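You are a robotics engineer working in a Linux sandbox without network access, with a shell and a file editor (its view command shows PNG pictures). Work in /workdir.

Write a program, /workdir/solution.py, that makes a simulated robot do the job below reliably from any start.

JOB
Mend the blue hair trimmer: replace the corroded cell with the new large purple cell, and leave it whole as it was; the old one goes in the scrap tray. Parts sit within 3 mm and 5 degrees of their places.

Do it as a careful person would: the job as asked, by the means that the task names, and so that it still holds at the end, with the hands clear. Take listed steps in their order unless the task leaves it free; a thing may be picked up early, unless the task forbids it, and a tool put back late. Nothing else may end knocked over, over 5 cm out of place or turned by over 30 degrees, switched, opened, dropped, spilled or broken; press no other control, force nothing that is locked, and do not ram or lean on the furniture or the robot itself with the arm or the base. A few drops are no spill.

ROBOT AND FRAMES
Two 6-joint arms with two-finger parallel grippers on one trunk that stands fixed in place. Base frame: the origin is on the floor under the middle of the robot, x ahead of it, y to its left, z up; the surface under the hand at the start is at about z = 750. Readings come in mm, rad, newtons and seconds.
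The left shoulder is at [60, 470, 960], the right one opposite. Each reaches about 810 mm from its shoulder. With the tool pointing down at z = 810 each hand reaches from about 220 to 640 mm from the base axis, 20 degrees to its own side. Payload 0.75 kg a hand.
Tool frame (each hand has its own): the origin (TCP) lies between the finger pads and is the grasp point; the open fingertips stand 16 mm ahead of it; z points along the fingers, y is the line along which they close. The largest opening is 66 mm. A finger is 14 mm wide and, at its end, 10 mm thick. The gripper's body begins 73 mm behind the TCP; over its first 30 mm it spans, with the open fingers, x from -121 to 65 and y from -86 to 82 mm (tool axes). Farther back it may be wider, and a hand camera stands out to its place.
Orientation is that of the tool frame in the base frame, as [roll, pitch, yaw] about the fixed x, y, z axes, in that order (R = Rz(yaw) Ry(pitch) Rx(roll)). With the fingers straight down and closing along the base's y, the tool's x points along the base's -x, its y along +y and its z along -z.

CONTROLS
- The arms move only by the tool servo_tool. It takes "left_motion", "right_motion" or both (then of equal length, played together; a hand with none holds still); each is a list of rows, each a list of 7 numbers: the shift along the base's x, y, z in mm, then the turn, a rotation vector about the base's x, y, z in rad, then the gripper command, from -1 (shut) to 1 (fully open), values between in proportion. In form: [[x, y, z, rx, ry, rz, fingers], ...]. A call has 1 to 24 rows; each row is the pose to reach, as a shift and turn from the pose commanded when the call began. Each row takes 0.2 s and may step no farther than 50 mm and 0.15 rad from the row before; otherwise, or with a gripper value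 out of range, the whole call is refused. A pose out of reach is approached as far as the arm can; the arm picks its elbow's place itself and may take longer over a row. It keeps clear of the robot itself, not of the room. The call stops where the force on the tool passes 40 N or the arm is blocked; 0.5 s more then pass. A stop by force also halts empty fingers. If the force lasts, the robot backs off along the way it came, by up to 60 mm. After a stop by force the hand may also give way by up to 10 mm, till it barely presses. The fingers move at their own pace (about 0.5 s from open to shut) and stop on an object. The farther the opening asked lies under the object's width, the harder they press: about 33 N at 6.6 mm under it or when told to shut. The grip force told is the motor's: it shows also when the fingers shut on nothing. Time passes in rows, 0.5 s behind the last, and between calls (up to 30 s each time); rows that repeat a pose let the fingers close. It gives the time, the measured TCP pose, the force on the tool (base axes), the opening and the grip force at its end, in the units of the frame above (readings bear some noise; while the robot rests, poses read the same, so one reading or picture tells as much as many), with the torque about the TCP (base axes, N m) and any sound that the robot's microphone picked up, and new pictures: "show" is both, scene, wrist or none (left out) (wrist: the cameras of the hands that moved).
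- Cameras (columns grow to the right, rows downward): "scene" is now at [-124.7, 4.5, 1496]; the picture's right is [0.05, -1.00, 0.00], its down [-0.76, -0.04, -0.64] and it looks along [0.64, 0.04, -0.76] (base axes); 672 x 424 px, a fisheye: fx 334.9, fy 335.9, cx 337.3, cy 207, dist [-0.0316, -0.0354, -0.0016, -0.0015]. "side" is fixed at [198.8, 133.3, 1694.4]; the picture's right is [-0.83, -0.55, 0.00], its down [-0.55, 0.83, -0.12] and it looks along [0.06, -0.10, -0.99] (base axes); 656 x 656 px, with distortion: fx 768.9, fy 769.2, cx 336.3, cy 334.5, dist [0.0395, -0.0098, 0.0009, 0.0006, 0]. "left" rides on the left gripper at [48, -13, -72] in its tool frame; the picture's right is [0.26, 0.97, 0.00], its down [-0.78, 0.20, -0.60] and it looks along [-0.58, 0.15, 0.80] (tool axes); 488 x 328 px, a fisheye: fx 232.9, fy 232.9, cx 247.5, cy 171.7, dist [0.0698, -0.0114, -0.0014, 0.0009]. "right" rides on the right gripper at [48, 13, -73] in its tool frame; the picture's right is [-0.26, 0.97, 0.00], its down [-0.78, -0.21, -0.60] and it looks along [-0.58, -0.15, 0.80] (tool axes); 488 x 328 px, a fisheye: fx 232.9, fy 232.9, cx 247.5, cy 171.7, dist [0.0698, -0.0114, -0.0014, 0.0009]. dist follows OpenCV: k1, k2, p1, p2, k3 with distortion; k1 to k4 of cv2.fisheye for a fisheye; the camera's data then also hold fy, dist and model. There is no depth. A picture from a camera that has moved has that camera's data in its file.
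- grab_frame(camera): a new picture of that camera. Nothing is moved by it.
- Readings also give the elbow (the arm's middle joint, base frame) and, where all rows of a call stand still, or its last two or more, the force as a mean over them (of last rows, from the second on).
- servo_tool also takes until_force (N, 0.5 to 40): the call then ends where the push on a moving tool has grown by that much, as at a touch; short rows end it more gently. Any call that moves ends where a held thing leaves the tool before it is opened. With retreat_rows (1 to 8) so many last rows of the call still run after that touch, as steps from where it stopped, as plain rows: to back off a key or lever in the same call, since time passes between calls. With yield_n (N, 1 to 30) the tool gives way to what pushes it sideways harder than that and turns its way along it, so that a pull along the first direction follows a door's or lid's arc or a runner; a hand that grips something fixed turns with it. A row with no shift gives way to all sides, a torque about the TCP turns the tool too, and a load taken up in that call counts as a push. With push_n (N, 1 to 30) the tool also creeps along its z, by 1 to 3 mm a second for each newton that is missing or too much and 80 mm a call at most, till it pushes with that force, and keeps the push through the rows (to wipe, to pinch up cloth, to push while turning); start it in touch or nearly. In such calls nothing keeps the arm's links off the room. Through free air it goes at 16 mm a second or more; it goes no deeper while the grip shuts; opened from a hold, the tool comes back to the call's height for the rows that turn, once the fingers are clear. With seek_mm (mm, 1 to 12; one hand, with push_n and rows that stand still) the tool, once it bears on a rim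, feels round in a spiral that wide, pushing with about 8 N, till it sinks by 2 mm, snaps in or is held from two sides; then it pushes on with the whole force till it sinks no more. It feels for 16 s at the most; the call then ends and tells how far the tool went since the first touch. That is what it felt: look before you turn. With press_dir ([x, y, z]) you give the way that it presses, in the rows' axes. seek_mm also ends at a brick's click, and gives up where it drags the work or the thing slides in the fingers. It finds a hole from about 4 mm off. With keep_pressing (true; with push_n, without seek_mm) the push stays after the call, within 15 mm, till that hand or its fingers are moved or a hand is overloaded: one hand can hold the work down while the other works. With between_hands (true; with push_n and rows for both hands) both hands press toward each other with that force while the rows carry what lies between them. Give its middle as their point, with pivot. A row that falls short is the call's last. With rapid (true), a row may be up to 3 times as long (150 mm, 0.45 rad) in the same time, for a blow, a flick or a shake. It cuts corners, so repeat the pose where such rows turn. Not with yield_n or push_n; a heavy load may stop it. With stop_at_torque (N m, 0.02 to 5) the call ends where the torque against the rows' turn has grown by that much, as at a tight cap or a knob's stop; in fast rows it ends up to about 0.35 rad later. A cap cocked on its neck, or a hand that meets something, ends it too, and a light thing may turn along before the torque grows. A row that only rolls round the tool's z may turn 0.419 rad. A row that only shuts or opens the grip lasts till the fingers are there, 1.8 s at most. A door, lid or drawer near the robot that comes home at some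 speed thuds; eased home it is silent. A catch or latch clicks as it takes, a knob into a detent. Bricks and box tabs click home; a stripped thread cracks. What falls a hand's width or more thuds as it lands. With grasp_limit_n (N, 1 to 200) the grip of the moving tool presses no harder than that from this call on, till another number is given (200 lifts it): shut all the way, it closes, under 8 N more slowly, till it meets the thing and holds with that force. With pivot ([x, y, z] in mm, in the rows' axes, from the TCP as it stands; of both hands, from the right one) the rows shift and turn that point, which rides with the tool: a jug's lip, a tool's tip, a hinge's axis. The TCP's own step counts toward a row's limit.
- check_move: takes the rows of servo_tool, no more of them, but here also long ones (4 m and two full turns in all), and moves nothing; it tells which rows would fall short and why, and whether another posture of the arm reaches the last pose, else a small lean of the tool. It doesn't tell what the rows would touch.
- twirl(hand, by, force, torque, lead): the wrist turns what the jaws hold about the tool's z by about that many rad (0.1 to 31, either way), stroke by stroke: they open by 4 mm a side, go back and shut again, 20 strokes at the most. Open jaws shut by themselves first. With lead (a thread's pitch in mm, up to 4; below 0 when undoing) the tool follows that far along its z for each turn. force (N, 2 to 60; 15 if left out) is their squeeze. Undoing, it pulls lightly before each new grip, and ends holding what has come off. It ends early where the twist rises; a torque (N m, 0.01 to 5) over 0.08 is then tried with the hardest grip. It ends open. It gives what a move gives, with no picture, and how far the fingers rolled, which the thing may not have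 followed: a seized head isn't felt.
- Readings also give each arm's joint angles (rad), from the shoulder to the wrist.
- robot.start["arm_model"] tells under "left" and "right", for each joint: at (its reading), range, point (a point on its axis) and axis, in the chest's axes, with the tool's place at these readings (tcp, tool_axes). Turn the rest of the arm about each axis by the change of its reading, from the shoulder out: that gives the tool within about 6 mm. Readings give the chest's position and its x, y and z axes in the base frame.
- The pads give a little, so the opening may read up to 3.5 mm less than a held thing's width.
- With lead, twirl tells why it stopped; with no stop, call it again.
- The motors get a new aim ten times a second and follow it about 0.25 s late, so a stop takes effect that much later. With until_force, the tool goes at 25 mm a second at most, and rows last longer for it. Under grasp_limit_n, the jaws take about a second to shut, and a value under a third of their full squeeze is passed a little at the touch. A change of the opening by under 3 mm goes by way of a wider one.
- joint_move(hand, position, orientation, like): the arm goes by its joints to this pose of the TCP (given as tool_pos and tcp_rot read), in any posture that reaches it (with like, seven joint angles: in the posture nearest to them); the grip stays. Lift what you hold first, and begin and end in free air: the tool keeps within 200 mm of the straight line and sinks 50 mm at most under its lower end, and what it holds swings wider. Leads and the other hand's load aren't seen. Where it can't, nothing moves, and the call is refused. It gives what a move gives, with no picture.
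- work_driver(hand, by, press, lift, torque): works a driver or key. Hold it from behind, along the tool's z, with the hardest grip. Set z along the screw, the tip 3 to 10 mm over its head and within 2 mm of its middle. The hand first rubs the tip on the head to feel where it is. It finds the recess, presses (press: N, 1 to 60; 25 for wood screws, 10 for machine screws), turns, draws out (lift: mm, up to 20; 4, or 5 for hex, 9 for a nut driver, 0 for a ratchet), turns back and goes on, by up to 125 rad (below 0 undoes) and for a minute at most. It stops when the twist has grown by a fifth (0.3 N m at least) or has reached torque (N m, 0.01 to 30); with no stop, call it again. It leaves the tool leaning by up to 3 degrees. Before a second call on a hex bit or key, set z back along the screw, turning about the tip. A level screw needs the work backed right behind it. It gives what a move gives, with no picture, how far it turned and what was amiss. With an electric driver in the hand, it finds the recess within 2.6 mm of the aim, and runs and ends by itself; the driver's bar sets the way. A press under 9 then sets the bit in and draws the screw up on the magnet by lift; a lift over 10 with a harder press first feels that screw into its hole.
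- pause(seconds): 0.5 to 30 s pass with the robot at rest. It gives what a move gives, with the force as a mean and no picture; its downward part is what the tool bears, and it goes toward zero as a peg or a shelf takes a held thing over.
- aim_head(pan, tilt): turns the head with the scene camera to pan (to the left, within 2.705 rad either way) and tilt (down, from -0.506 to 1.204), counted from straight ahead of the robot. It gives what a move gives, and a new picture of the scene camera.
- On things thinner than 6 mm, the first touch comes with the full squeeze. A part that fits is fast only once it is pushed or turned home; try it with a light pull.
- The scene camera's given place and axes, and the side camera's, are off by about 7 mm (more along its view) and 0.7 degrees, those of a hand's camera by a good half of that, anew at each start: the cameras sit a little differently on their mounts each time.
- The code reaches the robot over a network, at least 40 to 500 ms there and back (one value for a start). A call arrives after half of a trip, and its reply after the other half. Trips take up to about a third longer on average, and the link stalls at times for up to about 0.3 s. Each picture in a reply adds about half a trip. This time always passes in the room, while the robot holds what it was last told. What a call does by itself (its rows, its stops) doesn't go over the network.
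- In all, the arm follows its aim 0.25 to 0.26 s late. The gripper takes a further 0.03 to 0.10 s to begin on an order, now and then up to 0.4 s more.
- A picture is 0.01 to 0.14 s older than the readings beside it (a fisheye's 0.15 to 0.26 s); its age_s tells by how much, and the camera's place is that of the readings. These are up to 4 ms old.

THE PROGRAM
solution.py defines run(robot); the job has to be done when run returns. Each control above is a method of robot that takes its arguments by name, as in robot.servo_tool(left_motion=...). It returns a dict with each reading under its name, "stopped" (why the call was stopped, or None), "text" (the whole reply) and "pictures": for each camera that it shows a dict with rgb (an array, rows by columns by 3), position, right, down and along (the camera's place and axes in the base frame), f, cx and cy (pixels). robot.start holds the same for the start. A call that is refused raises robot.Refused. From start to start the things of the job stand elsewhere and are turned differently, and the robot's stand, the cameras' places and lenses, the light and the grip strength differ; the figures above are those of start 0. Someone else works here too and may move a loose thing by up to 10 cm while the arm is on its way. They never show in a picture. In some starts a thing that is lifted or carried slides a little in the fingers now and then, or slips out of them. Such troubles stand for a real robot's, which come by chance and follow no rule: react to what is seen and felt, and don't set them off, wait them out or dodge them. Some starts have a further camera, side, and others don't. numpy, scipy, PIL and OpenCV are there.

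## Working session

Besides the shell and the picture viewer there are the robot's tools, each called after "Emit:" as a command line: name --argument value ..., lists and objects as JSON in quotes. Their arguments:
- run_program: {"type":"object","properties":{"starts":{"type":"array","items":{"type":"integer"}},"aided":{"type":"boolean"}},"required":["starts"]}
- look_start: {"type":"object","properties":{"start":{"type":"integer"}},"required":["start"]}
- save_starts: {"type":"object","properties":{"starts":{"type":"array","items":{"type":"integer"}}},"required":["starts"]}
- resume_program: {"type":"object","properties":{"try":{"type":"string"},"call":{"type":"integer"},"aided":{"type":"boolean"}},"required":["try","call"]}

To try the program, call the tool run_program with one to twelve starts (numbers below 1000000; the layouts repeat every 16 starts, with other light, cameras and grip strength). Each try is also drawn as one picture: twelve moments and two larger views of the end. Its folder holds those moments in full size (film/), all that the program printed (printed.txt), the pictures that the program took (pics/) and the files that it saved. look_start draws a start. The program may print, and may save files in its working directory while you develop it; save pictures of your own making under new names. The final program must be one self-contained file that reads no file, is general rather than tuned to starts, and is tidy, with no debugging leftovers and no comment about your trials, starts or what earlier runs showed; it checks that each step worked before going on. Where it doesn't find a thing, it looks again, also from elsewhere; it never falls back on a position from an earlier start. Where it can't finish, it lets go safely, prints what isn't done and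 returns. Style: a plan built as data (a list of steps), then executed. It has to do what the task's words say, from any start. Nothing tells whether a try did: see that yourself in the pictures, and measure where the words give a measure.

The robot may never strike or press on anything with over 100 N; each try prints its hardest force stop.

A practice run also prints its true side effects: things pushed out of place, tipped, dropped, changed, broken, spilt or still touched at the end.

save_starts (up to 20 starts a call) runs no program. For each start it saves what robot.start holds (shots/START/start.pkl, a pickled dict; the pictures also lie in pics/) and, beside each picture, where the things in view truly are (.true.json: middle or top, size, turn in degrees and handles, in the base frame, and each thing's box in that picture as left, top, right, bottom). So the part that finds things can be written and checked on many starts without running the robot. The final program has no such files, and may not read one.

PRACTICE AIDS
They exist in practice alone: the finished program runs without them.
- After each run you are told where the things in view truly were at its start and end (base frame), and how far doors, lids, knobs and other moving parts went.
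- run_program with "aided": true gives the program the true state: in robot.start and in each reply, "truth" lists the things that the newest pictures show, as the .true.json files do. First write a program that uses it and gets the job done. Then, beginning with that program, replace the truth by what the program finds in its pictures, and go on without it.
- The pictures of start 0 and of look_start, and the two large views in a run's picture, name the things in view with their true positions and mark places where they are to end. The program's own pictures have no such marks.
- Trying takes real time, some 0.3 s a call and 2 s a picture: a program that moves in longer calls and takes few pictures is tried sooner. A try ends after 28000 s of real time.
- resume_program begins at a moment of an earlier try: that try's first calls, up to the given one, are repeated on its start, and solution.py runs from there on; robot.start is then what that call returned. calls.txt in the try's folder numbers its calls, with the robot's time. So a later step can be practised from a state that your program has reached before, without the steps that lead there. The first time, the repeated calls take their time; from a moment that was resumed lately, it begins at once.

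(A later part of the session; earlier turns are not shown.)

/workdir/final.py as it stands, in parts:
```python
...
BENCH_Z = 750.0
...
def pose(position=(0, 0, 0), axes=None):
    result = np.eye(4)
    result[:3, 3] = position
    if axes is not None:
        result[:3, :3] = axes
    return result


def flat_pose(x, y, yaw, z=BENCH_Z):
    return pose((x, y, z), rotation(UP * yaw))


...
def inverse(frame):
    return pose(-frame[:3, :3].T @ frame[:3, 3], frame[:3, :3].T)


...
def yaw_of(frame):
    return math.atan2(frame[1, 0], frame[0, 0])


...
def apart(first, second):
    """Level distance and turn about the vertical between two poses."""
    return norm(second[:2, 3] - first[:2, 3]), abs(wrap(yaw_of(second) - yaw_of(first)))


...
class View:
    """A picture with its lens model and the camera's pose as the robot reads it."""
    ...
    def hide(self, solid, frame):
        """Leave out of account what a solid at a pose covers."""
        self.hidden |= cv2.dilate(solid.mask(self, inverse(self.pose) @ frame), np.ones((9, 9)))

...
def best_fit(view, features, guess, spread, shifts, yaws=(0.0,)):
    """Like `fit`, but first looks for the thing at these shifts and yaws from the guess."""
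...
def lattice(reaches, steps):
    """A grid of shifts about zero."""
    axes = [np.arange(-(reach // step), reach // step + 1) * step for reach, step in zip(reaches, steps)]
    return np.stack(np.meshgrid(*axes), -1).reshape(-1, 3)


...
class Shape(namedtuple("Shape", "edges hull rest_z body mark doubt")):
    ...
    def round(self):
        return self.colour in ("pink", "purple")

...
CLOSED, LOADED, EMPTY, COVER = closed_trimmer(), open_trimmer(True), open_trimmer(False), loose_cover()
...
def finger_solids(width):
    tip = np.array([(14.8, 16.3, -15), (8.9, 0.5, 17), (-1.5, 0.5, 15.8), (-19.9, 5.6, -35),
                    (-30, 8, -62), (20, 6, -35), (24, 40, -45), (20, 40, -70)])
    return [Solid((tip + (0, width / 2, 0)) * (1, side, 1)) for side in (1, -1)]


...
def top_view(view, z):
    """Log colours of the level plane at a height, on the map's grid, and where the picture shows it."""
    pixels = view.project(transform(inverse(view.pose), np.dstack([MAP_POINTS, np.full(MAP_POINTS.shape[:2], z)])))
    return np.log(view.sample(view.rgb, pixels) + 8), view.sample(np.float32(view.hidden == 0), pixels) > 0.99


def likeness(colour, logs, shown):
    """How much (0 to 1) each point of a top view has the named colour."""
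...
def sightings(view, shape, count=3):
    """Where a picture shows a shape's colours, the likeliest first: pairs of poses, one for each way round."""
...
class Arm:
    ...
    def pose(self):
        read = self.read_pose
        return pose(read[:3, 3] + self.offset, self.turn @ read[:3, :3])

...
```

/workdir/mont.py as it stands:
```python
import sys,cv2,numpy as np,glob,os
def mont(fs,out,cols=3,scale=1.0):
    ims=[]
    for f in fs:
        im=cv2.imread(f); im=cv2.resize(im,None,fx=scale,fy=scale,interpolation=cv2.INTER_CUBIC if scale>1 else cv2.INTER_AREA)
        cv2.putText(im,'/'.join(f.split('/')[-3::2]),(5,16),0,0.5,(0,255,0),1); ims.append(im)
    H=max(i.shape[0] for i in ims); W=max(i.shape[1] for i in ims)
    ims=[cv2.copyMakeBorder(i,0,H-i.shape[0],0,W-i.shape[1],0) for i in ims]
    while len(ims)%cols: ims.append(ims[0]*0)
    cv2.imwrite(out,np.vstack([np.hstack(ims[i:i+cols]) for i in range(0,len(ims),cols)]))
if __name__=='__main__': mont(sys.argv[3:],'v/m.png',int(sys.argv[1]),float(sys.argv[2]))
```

Emit:
run_program --starts '[64,65,66,67]'

```text
start 64: the program ran to its end; ended at 2069 s after 683 calls; force stops 0; side effects: none; picture: runs/042_start64/film.png
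truly, at the start (base frame, mm): large trimmer shell middle [416.0, 158.0, 764.0], turned -58.0 degrees; large purple cell middle [294.0, 191.0, 759.0], turned 111.0 degrees; blue trimmer cover middle [425.0, 144.0, 769.0], turned -58.0 degrees; scrap tray top [313.0, -21.0, 754.0], turned 107.0 degrees; scrap tray middle [313.0, -21.0, 762.0], turned 107.0 degrees; new parts tray middle [325.0, 320.0, 756.0], turned -90.0 degrees; battery cell middle [555.0, 20.0, 759.0], turned 180.0 degrees; flux brush middle [518.0, -153.0, 754.0], turned -92.0 degrees; battery cell middle [555.0, 62.0, 759.0], turned 180.0 degrees; spare cell tray middle [555.0, 60.0, 754.0], turned 90.0 degrees; brass wool pot middle [584.0, -68.0, 766.0], turned 90.0 degrees; cell charger plug middle [575.0, 427.0, 806.0], turned 0.0 degrees; battery cell middle [555.0, 104.0, 759.0], turned 180.0 degrees; flux tin lid middle [584.0, -148.0, 768.0], turned 90.0 degrees; flux tin middle [584.0, -148.0, 761.0], turned 90.0 degrees; cell charger cord middle [584.0, 335.0, 757.0]
truly, at the end (base frame, mm): large trimmer shell middle [397.0, 89.0, 764.0], turned -91.0 degrees; large trimmer motor middle [398.0, 121.0, 763.0], turned -91.0 degrees; switch board middle [397.0, 86.0, 764.0], turned -91.0 degrees; large purple cell middle [294.0, 191.0, 759.0], turned 111.0 degrees; blue trimmer cover middle [345.0, 165.0, 760.0], turned -95.0 degrees; corroded cell middle [396.0, 37.0, 763.0], turned -91.0 degrees; scrap tray top [313.0, -21.0, 754.0], turned 107.0 degrees; new parts tray middle [325.0, 320.0, 756.0], turned -90.0 degrees; contact cleaner nozzle middle [584.0, -416.0, 964.0], slid to -0.0 (shut 0.0, open 3.0); stubby screwdriver middle [518.0, -310.0, 766.0], turned 95.0 degrees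; contact cleaner can middle [584.0, -408.0, 853.0], turned 90.0 degrees; cell charger plug middle [575.0, 427.0, 806.0], turned 0.0 degrees; stiff cleaning brush middle [522.0, -582.0, 754.0], turned 93.0 degrees; cell charger cord middle [584.0, 335.0, 757.0]; clear tape roll middle [582.0, -348.0, 762.0], turned 90.0 degrees; computer mouse middle [585.0, -250.0, 772.0], turned 174.0 degrees
truly, parts that move: soldering iron button slides from 0 (shut) to 1 (open) mm: -0 at the start, -0 to -0 on the way, -0 at the end; contact cleaner nozzle slides from 0 (shut) to 3 (open) mm: -0 at the start, -0 to -0 on the way, -0 at the end; charger button slides from 0 (shut) to 1 (open) mm: -0 at the start, -0 to -0 on the way, -0 at the end; combination pliers handle turns from 0 (shut) to 28 (open) degrees: 0 at the start, 0 to 0 on the way, 0 at the end; cell charger spring contact slides from -1 (shut) to 2 (open) mm: -0.6 at the start, -0.6 to -0.6 on the way, -0.6 at the end; cell tester spring contact slides from -1 (shut) to 2 (open) mm: -0.6 at the start, -0.6 to -0.6 on the way, -0.6 at the end
Trouble: stopped in row 5 (right hand): the held thing left the tool; the commanded pose is now the measured one
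Trouble: there was no room for the fingers round the cover
Trouble: stopped in row 7 (left hand): the held thing left the tool; the commanded pose is now the measured one
Trouble: the trimmer isn't where it was
Trouble: the trimmer is nowhere to be seen
Trouble: the trimmer is nowhere to be seen
Trouble: the trimmer is nowhere to be seen
Trouble: the trimmer is nowhere to be seen
Trouble: the trimmer is nowhere to be seen
Trouble: the trimmer is nowhere to be seen
Trouble: the trimmer is nowhere to be seen
Trouble: the trimmer is nowhere to be seen
Not done: put the corroded cell in the scrap tray; fit the new cell; put the cover back on; put the trimmer back where it lay; take the hands clear

start 65: the program ran to its end; ended at 526 s after 322 calls; force stops 0; side effects: none; picture: runs/042_start65/film.png
truly, at the start (base frame, mm): large trimmer shell middle [475.0, 71.0, 764.0], turned -90.0 degrees; large purple cell middle [374.0, 96.0, 759.0], turned 171.0 degrees; blue trimmer cover middle [475.0, 54.0, 769.0], turned -90.0 degrees; scrap tray top [380.0, -185.0, 754.0], turned -90.0 degrees; scrap tray middle [380.0, -185.0, 762.0], turned -90.0 degrees; new parts tray middle [375.0, 220.0, 756.0], turned -90.0 degrees; battery cell middle [605.0, -80.0, 759.0], turned -180.0 degrees; battery cell middle [605.0, -38.0, 759.0], turned -180.0 degrees; spare cell tray middle [605.0, -40.0, 754.0], turned 90.0 degrees; battery cell middle [605.0, 4.0, 759.0], turned -180.0 degrees; flux brush middle [568.0, -253.0, 754.0], turned -92.0 degrees; brass wool pot middle [634.0, -168.0, 766.0], turned 90.0 degrees; flux tin lid middle [634.0, -248.0, 768.0], turned 90.0 degrees; flux tin middle [634.0, -248.0, 761.0], turned 90.0 degrees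; cell charger plug middle [625.0, 327.0, 806.0], turned 0.0 degrees; cell charger cord middle [634.0, 235.0, 757.0]
truly, at the end (base frame, mm): large trimmer shell middle [475.0, 74.0, 764.0], turned -93.0 degrees; large purple cell middle [472.0, 22.0, 763.0], turned -94.0 degrees; blue trimmer cover middle [474.0, 57.0, 769.0], turned -93.0 degrees; corroded cell middle [382.0, -185.0, 763.0], turned -89.0 degrees; scrap tray top [380.0, -184.0, 754.0], turned -90.0 degrees; new parts tray middle [375.0, 220.0, 756.0], turned -90.0 degrees; scrap tray middle [380.0, -184.0, 762.0], turned -90.0 degrees; stubby screwdriver middle [568.0, -410.0, 766.0], turned 95.0 degrees; contact cleaner nozzle middle [634.0, -516.0, 964.0], slid to -0.0 (shut 0.0, open 3.0); flux brush middle [568.0, -253.0, 754.0], turned -92.0 degrees; contact cleaner can middle [634.0, -508.0, 853.0], turned 90.0 degrees; cell charger plug middle [625.0, 327.0, 806.0], turned 0.0 degrees; computer mouse middle [635.0, -350.0, 772.0], turned 174.0 degrees; clear tape roll middle [632.0, -448.0, 762.0], turned 90.0 degrees; flux tin lid middle [634.0, -248.0, 768.0], turned 90.0 degrees; flux tin middle [634.0, -248.0, 761.0], turned 90.0 degrees
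truly, parts that move: contact cleaner nozzle slides from 0 (shut) to 3 (open) mm: -0 at the start, -0 to -0 on the way, -0 at the end; charger button slides from 0 (shut) to 1 (open) mm: -0 at the start, -0 to -0 on the way, -0 at the end; cell charger spring contact slides from -1 (shut) to 2 (open) mm: -0.6 at the start, -0.6 to -0.6 on the way, -0.6 at the end
Trouble: the fingers don't get round the new cell
Trouble: there was no room for the fingers round the new cell
Done: the trimmer has its new cell and is closed; the corroded cell is in the scrap tray.

start 66: the program ran to its end; ended at 459 s after 268 calls; force stops 0; side effects: none; picture: runs/042_start66/film.png
truly, at the start (base frame, mm): large trimmer shell middle [459.0, 29.0, 764.0], turned -10.0 degrees; large purple cell middle [370.0, 303.0, 759.0], turned -55.0 degrees; blue trimmer cover middle [476.0, 26.0, 769.0], turned -10.0 degrees; scrap tray top [430.0, -185.0, 754.0], turned -90.0 degrees; new parts tray middle [425.0, 220.0, 756.0], turned -90.0 degrees; scrap tray middle [430.0, -185.0, 762.0], turned -90.0 degrees; battery cell middle [655.0, 4.0, 759.0], turned 180.0 degrees; cell charger plug middle [675.0, 327.0, 806.0], turned 0.0 degrees; cell charger cord middle [684.0, 235.0, 757.0]; charger button middle [708.0, 120.0, 775.0], slid to -0.0 (shut 0.0, open 1.0); battery cell middle [655.0, -38.0, 759.0], turned 180.0 degrees; spare cell tray middle [655.0, -40.0, 754.0], turned 90.0 degrees
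truly, at the end (base frame, mm): large trimmer shell middle [457.0, 32.0, 764.0], turned -13.0 degrees; large purple cell middle [509.0, 21.0, 763.0], turned -14.0 degrees; blue trimmer cover middle [474.0, 29.0, 769.0], turned -13.0 degrees; corroded cell middle [435.0, -183.0, 763.0], turned 89.0 degrees; scrap tray top [430.0, -185.0, 754.0], turned -90.0 degrees; new parts tray middle [425.0, 220.0, 756.0], turned -90.0 degrees; scrap tray middle [430.0, -185.0, 762.0], turned -90.0 degrees; stubby screwdriver middle [618.0, -410.0, 766.0], turned 95.0 degrees; flux brush middle [618.0, -253.0, 754.0], turned -92.0 degrees; contact cleaner nozzle middle [684.0, -516.0, 964.0], slid to -0.0 (shut 0.0, open 3.0); cell charger plug middle [675.0, 327.0, 806.0], turned 0.0 degrees
truly, parts that move: charger button slides from 0 (shut) to 1 (open) mm: -0 at the start, -0 to -0 on the way, -0 at the end; contact cleaner nozzle slides from 0 (shut) to 3 (open) mm: -0 at the start, -0 to -0 on the way, -0 at the end; soldering iron button slides from 0 (shut) to 1 (open) mm: -0 at the start, -0 to -0 on the way, -0 at the end
Done: the trimmer has its new cell and is closed; the corroded cell is in the scrap tray.

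start 67: the program ran to its end; ended at 583 s after 339 calls; force stops 0; side effects: none; picture: runs/042_start67/film.png
truly, at the start (base frame, mm): large trimmer shell middle [363.0, 41.0, 764.0], turned -57.0 degrees; large purple cell middle [230.0, 123.0, 759.0], turned 3.0 degrees; blue trimmer cover middle [373.0, 27.0, 769.0], turned -57.0 degrees; scrap tray top [280.0, -185.0, 754.0], turned -90.0 degrees; scrap tray middle [280.0, -185.0, 762.0], turned -90.0 degrees; new parts tray middle [275.0, 220.0, 756.0], turned -90.0 degrees; flux brush middle [468.0, -253.0, 754.0], turned -92.0 degrees; brass wool pot middle [534.0, -168.0, 766.0], turned 90.0 degrees; flux tin lid middle [534.0, -248.0, 768.0], turned 90.0 degrees; battery cell middle [505.0, -80.0, 759.0], turned -180.0 degrees; flux tin middle [534.0, -248.0, 761.0], turned 90.0 degrees; battery cell middle [505.0, -38.0, 759.0], turned -180.0 degrees; spare cell tray middle [505.0, -40.0, 754.0], turned 90.0 degrees; cordless soldering iron middle [604.0, -200.0, 784.0], turned 90.0 degrees; charger button middle [558.0, 120.0, 775.0], slid to -0.0 (shut 0.0, open 1.0); battery cell middle [505.0, 4.0, 759.0], turned -180.0 degrees
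truly, at the end (base frame, mm): large trimmer shell middle [361.0, 42.0, 764.0], turned -56.0 degrees; large trimmer motor middle [343.0, 69.0, 763.0], turned -56.0 degrees; switch board middle [363.0, 40.0, 764.0], turned -56.0 degrees; large purple cell middle [390.0, -1.0, 763.0], turned -56.0 degrees; blue trimmer cover middle [371.0, 28.0, 769.0], turned -56.0 degrees; corroded cell middle [281.0, -182.0, 763.0], turned -49.0 degrees; scrap tray top [280.0, -184.0, 754.0], turned -90.0 degrees; new parts tray middle [275.0, 220.0, 756.0], turned -90.0 degrees; stubby screwdriver middle [468.0, -410.0, 766.0], turned 95.0 degrees; contact cleaner nozzle middle [534.0, -516.0, 964.0], slid to -0.0 (shut 0.0, open 3.0); scrap tray middle [280.0, -184.0, 762.0], turned -90.0 degrees; contact cleaner can middle [534.0, -508.0, 853.0], turned 90.0 degrees; cell charger plug middle [525.0, 327.0, 806.0], turned 0.0 degrees; flux brush middle [468.0, -253.0, 754.0], turned -92.0 degrees; computer mouse middle [535.0, -350.0, 772.0], turned 174.0 degrees; clear tape roll middle [532.0, -448.0, 762.0], turned 90.0 degrees
truly, parts that move: charger button slides from 0 (shut) to 1 (open) mm: -0 at the start, -0 to -0 on the way, -0 at the end; contact cleaner nozzle slides from 0 (shut) to 3 (open) mm: -0 at the start, -0 to -0 on the way, -0 at the end; cell charger spring contact slides from -1 (shut) to 2 (open) mm: -0.6 at the start, -0.6 to -0.6 on the way, -0.6 at the end; cell tester spring contact slides from -1 (shut) to 2 (open) mm: -0.6 at the start, -0.6 to -0.6 on the way, -0.6 at the end; soldering iron button slides from 0 (shut) to 1 (open) mm: -0 at the start, -0 to -0 on the way, -0 at the end
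Trouble: the trimmer isn't where it was
Trouble: the new cell lies elsewhere
Done: the trimmer has its new cell and is closed; the corroded cell is in the scrap tray.
```

```bash
cd /workdir; ls runs/042_start64 runs/042_start64/pics | head -30; ls runs/042_start64/pics | wc -l;  grep -nE "grab_frame|aim_head|stopped" runs/042_start64/calls.txt | head -80 | cut -c1-60 | tr '\n' ';'
```

```text
runs/042_start64:
calls.txt
film
film.png
pics
printed.txt
solution.py

runs/042_start64/pics:
000_left.json
000_left.png
000_right.json
000_right.png
000_scene.json
000_scene.png
000_side.json
000_side.png
003_scene.json
003_scene.png
004_scene.json
004_scene.png
006_left.json
006_left.png
010_left.json
010_left.png
013_left.json
013_left.png
021_left.json
021_left.png
026_left.json
518
3:3 5.5 s aim_head;4:4 5.9 s grab_frame;6:6 10.9 s grab_frame;9:9 22.1 s grab_frame;11:11 25.1 s grab_frame;18:18 34.0 s grab_frame;22:22 40.2 s grab_frame;24:24 43.4 s grab_frame;33:33 56.2 s grab_frame;36:36 60.9 s grab_frame;38:38 64.1 s grab_frame;44:44 72.5 s grab_frame;51:51 89.2 s grab_frame;53:53 91.9 s grab_frame;57:57 97.3 s grab_frame;79:79 141.6 s grab_frame;81:81 144.0 s grab_frame;83:83 147.1 s grab_frame;87:87 169.3 s grab_frame;90:90 174.7 s grab_frame;114:114 219.9 s grab_frame;117:117 228.7 s grab_frame;119:119 231.7 s grab_frame;121:121 245.0 s grab_frame;123:123 247.6 s grab_frame;130:130 256.3 s grab_frame;138:138 267.6 s grab_frame;147:147 287.8 s grab_frame;149:149 290.6 s grab_frame;151:151 293.6 s grab_frame;153:153 298.1 s grab_frame;155:155 316.7 s grab_frame;158:158 321.6 s grab_frame;171:171 343.4 s grab_frame;173:173 345.9 s grab_frame;175:175 349.0 s grab_frame;177:177 353.4 s grab_frame;180:180 374.9 s grab_frame;185:185 390.0 s grab_frame;188:188 399.3 s aim_head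;189:189 399.7 s grab_frame;191:191 405.5 s grab_frame;193:193 412.2 s grab_frame;196:196 423.9 s aim_head;197:197 424.3 s grab_frame;199:199 430.1 s grab_frame;201:201 437.3 s grab_frame;204:204 449.5 s aim_head;205:205 449.9 s grab_frame;207:207 455.7 s grab_frame;209:209 464.0 s grab_frame;211:211 469.1 s grab_frame;214:214 484.7 s grab_frame;217:217 495.5 s grab_frame;219:219 501.3 s grab_frame;221:221 510.4 s grab_frame;223:223 515.9 s grab_frame;225:225 524.9 s grab_frame;227:227 530.0 s grab_frame;231:231 544.0 s grab_frame;233:233 549.8 s grab_frame;235:235 560.2 s grab_frame;237:237 564.1 s grab_frame;239:239 567.9 s grab_frame;241:241 573.1 s grab_frame;246:246 590.9 s grab_frame;249:249 600.6 s aim_head;250:250 601.1 s grab_frame;252:252 607.1 s grab_frame;254:254 613.8 s grab_frame;257:257 625.5 s aim_head;258:258 626.0 s grab_frame;260:260 631.9 s grab_frame;262:262 638.7 s grab_frame;265:265 651.0 s aim_head;266:266 651.4 s grab_frame;268:268 657.4 s grab_frame;270:270 665.6 s grab_frame;272:272 670.9 s grab_frame;275:275 686.8 s grab_frame;
```

View /workdir/runs/042_start64/film.png

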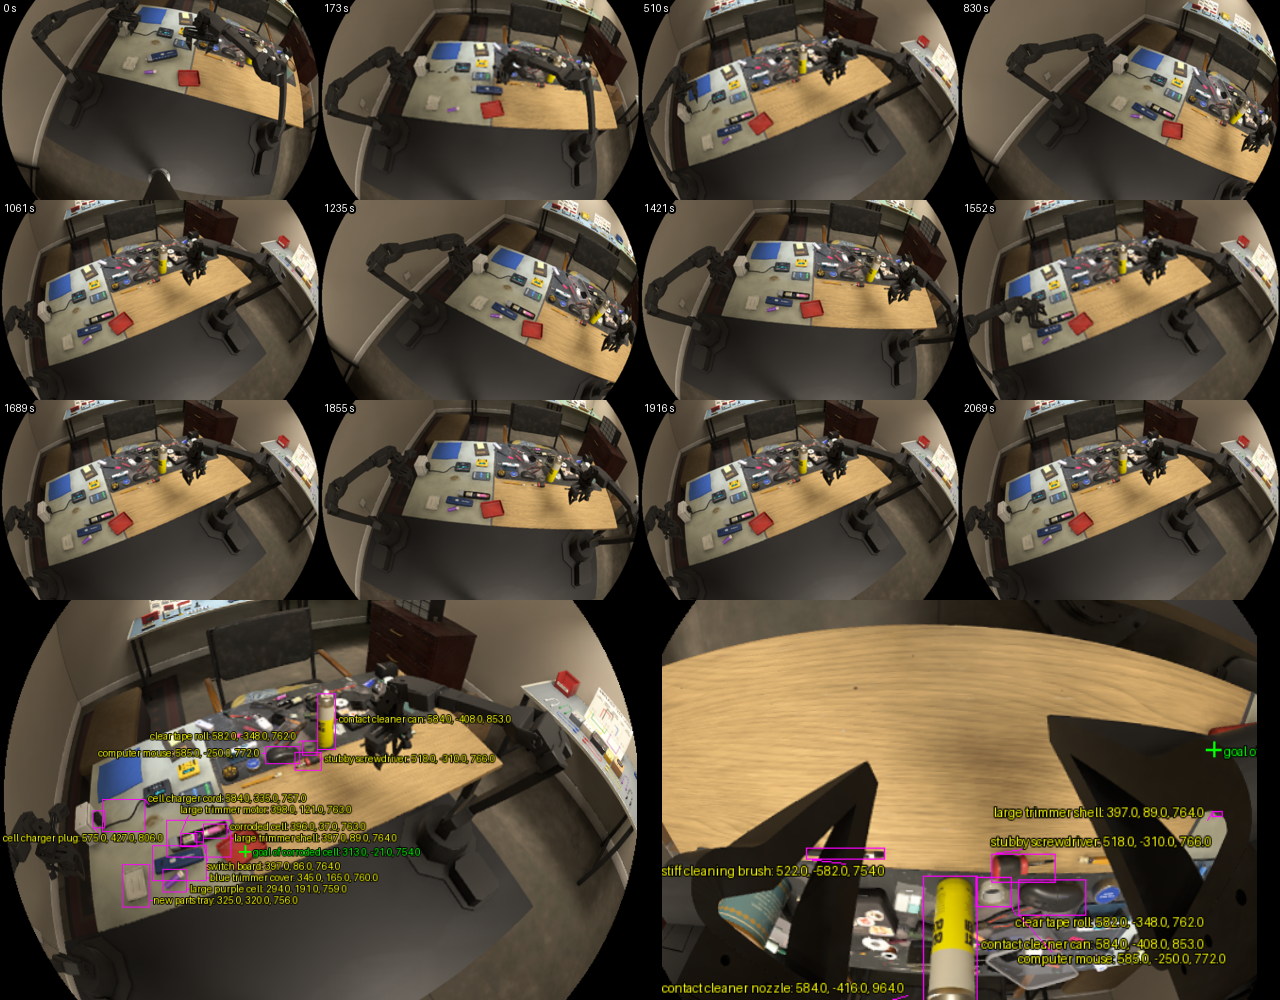

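```bash
cd /workdir && ls runs/042_start64/pics/*.png | sed 's/.*\///; s/.png//' | sed -n '5,56p' | tr '\n' ' '; sed -n '170,194p' runs/042_start64/calls.txt | cut -c1-100; cat runs/042_start64/pics/006_left.json | head -30 | tr -d '\n '
```

```text
003_scene 004_scene 006_left 010_left 013_left 021_left 026_left 029_left 040_left 044_left 046_left 054_left 064_right 066_right 071_right 098_left 101_left 103_left 108_right 112_right 140_left 143_left 146_left 149_left 151_left 158_left 167_left 178_left 180_left 182_left 184_left 187_left 190_left 204_left 206_left 208_left 211_left 215_left 220_left 224_scene 225_scene 227_left 229_left 233_scene 234_scene 236_left 238_left 242_scene 243_scene 245_left 247_left 249_left 170 343.1 s servo_tool
171 343.4 s grab_frame
172 345.6 s servo_tool
173 345.9 s grab_frame
174 348.7 s servo_tool
175 349.0 s grab_frame
176 353.1 s servo_tool
177 353.4 s grab_frame
178 372.1 s servo_tool
179 374.6 s servo_tool
180 374.9 s grab_frame
181 378.2 s servo_tool
182 383.6 s servo_tool
183 384.6 s joint_move
184 389.7 s servo_tool
185 390.0 s grab_frame
186 396.8 s servo_tool
187 397.9 s joint_move
188 399.3 s aim_head
189 399.7 s grab_frame
190 405.2 s servo_tool
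191 405.5 s grab_frame
192 411.9 s servo_tool
193 412.2 s grab_frame
194 421.3 s servo_tool
{"position":[396.4,184.9,937.3],"right":[0.7148,0.6951,0.0774],"down":[0.6365,-0.6923,0.34],"along":[0.2899,-0.1938,-0.9372],"f":232.9,"cx":247.5,"cy":171.7,"fy":232.9,"dist":[0.0698,-0.0114,-0.0014,0.0009],"model":"fisheye","age_s":0.184}
```

```bash
cd /workdir && P=runs/042_start64/pics; python mont.py 3 0.9 $P/211_left.png $P/215_left.png $P/220_left.png $P/227_left.png $P/229_left.png $P/247_left.png
```

```text
(no output)
```

View /workdir/v/m.png

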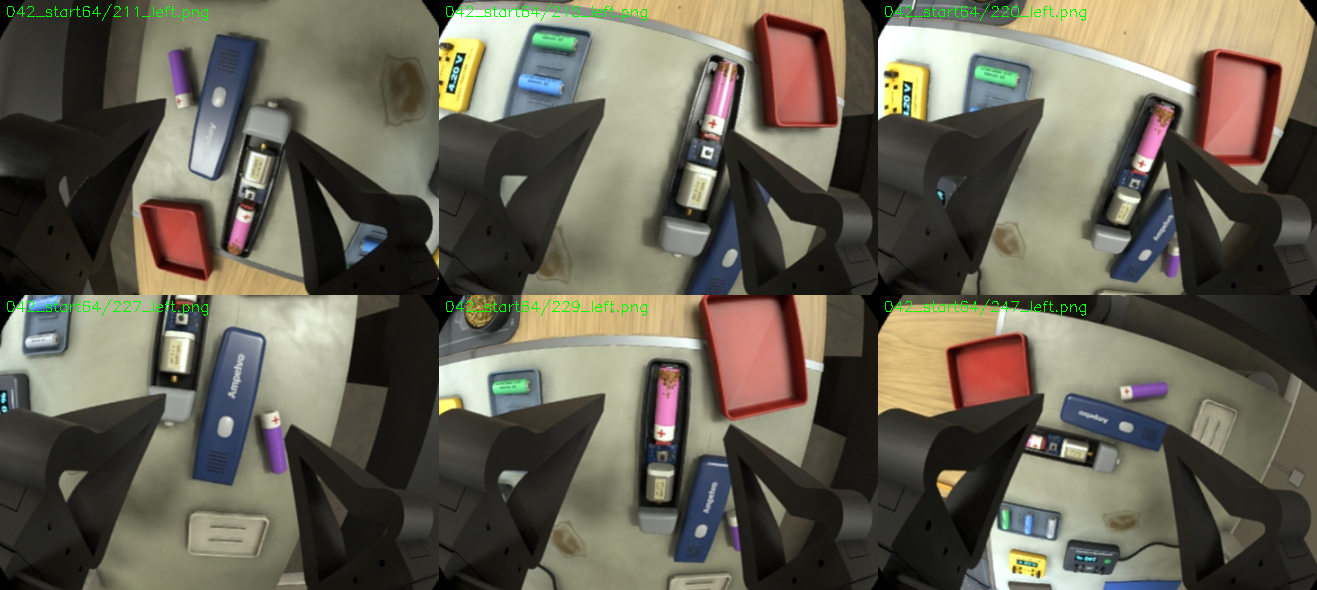

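```bash
cd /workdir && cat > t46.py <<'EOF'
from dev import *
import json
from PIL import Image
def load(p):
    d=json.load(open(p+'.json')); d['rgb']=np.array(Image.open(p+'.png').convert('RGB')); v=View(d)
    if 'left' in p or 'right' in p:
        s=-1 if 'left' in p else 1
        ax=np.array([[-0.26*s,0.97,0],[-0.78,-0.2*s,-0.6],[-0.58,-0.15*s,0.8]]).T
        m=pose((48,13*s,-72),Rotation.from_matrix(ax).as_matrix())
        for f in finger_solids(66): v.hide(f,v.pose@inverse(m))
    return v
if __name__=='__main__':
    true=flat_pose(397,89-2.5,np.radians(-91),BENCH_Z); ims=[]
    for n in ('215_left','220_left','225_scene','227_left','229_left','247_left'):
        v=load('runs/042_start64/pics/'+n)
        print(n,[(*np.round(f[0][:2,3]).astype(int).tolist(),round(np.degrees(yaw_of(f[0])))) for f in sightings(v,LOADED)],end=' ')
        if 'scene' not in n:
            r=best_fit(v,LOADED.edges,inverse(v.pose)@true,(20,20,8,.05,.05,.1),lattice((20,20,12),(2,2,4)),np.radians([-7,-3.5,0,3.5,7])); print('%.2f'%r.share,(v.pose@r.seen)[:3,3])
        else: print()
        logs,shown=top_view(v,762); sl=np.s_[20:150,220:370]
        ims.append(np.vstack([np.exp(logs[sl])[...,::-1],255*likeness('grey',logs,shown)[sl][...,None].repeat(3,2)]))
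    cv2.imwrite('v/m.png',cv2.resize(np.hstack(ims).clip(0,255).astype(np.uint8),None,fx=1.5,fy=1.5))
EOF
python t46.py
```

```text
215_left [(708, 25, 5), (358, 148, 115), (598, 12, 10)] 0.80 [398.6  78.3 751.1]
220_left [(716, -10, 5), (335, 151, 95), (538, 4, 25)] 0.85 [386.9  72.5 745.5]
225_scene [(352, 183, 85), (627, -471, 155), (402, 31, 85)] 
227_left [(716, 577, 5), (343, 136, 90), (606, 123, 105)] 0.89 [402.3  83.5 748.3]
229_left [(568, 7, 5), (333, 140, 90), (453, -10, 10)] 0.91 [387.3  77.6 744.5]
247_left [(650, 341, 100), (335, 133, 90), (242, -284, 140)] 0.79 [394.3  82.3 744.1]
```

View /workdir/v/m.png

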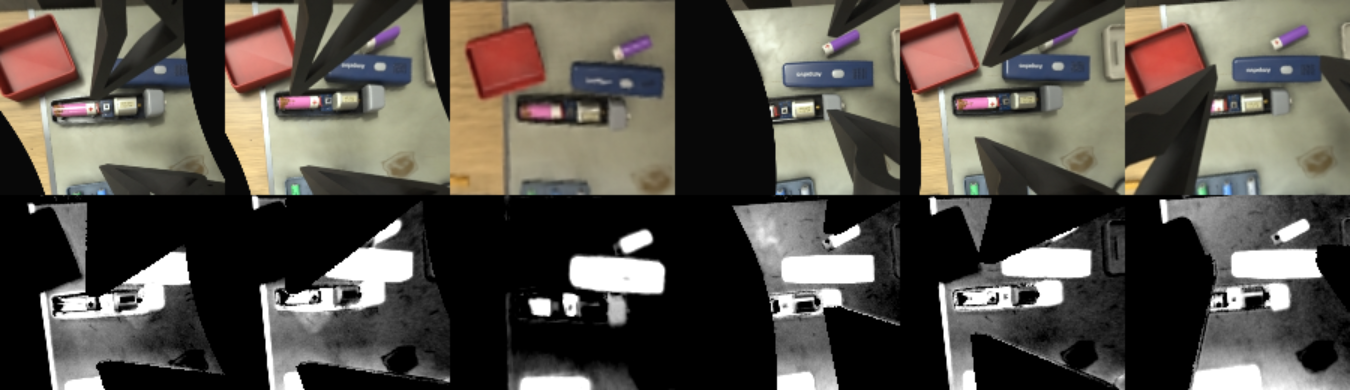

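```bash
cd /workdir && cat > t47.py <<'EOF'
from t46 import *
import dev,glob
SH={'loaded':LOADED,'empty':EMPTY}
cases=[]
for d in sorted(glob.glob('runs/030*')+glob.glob('runs/035*')+glob.glob('runs/041*')):
    if not os.path.exists(d+'/log.pkl'): continue
    start,log=pickle.load(open(d+'/log.pkl','rb')); notes=pickle.load(open(d+'/notes.pkl','rb')); k=0
    for N in notes:
        if N['name'] not in SH or N['held'] or N['share']<0.7 or N['vp'][2,3]<885: continue
        pics=log[N['n']-1][2].get('pictures') or {}
        k+=1
        if N['hand'] in pics and k%2: cases.append(('hand',d[5:],N['n'],pics[N['hand']],N['hidden'],N['vp'],N['vp']@N['seen']))
    for i,(n,kw,r) in enumerate(log):
        p=(r.get('pictures') or {}).get('scene'); T={t['name']:t for t in r.get('truth') or [] if 'centre' in t}
        if p and n=='grab_frame' and 'large trimmer motor' in T and 'large trimmer shell' in T:
            t=T['large trimmer shell']; cases.append(('head',d[5:],i,p,None,None,flat_pose(*t['centre'][:2],np.radians(t['yaw']),BENCH_Z)))
for n in ('215_left','220_left','225_scene','227_left','229_left','234_scene','243_scene'):
    v=load('runs/042_start64/pics/'+n); p=json.load(open('runs/042_start64/pics/'+n+'.json')); p['rgb']=v.rgb.astype(np.uint8)
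    cases.append(('64',n,0,p,np.packbits(v.hidden>0),v.pose,flat_pose(397,87,np.radians(-91),BENCH_Z)))
pickle.dump(cases,open('open_cases.pkl','wb')); print(len(cases),[sum(c[0]==k for c in cases) for k in('hand','head','64')])
EOF
python t47.py; cat > t48.py <<'EOF'
from dev import *
import dev
cases=pickle.load(open('open_cases.pkl','rb'))
old=dev.likeness
def new(colour,logs,shown):
    if colour!='black': return old(colour,logs,shown)
    red, blue = logs[..., 0] - logs[..., 1], logs[..., 2] - logs[..., 1]
    magenta = np.clip(np.minimum(red, blue) / 0.2, 0, 1)
    dark=np.clip((np.percentile(logs[shown,1],70)-logs[...,1]-A)/Bq,0,1)
    return np.float32(np.clip(np.maximum(dark*np.clip((C-(blue-red))/0.2,0,1),magenta),0,1)*shown)
dev.likeness=new
def test(shape,tag):
    res={}
    for kind,d,n,p,hid,vp,true in cases:
        v=View(p)
        if hid is not None: v.hidden=np.unpackbits(hid)[:v.hidden.size].reshape(v.hidden.shape); v.pose=vp
        S=sightings(v,shape,8); near=[s for s in S if min(apart(true,f)[0] for f in s)<150]
        hit=[(i,j) for i,s in enumerate(near) for j,f in enumerate(s) if apart(true,f)[0]<(20 if kind=='hand' else 30) and apart(true,f)[1]<0.15]
        rank=[i for i,s in enumerate(S) for f in s if apart(true,f)[0]<(20 if kind=='hand' else 30) and apart(true,f)[1]<0.15]
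        res.setdefault(kind,[]).append((bool(hit),bool(hit) and hit[0][0]==0,bool(hit) and hit[0][1]==0,bool(rank) and rank[0]<2))
    print(tag,{k:(len(v),*np.sum(v,0).tolist()) for k,v in res.items()},flush=True)
print('n, found, first nearby, right way, in top 2')
test(LOADED,'old')
for A,Bq,C in ((0.4,0.5,0.5),(0.6,0.5,0.5),(0.4,0.5,0.35)):
    test(LOADED._replace(body=('black',-59,92,21,11)),(A,Bq,C))
EOF
timeout 550 python t48.py
```

```text
130 [87, 36, 7]
n, found, first nearby, right way, in top 2
old {'hand': (87, 31, 25, 0, 25), 'head': (36, 26, 25, 0, 25), '64': (7, 0, 0, 0, 0)}
(0.4, 0.5, 0.5) {'hand': (87, 55, 49, 52, 43), 'head': (36, 32, 32, 31, 31), '64': (7, 5, 4, 5, 4)}
(0.6, 0.5, 0.5) {'hand': (87, 58, 53, 52, 49), 'head': (36, 32, 32, 31, 30), '64': (7, 5, 4, 5, 4)}
(0.4, 0.5, 0.35) {'hand': (87, 51, 46, 48, 42), 'head': (36, 32, 32, 31, 31), '64': (7, 6, 5, 6, 4)}
```

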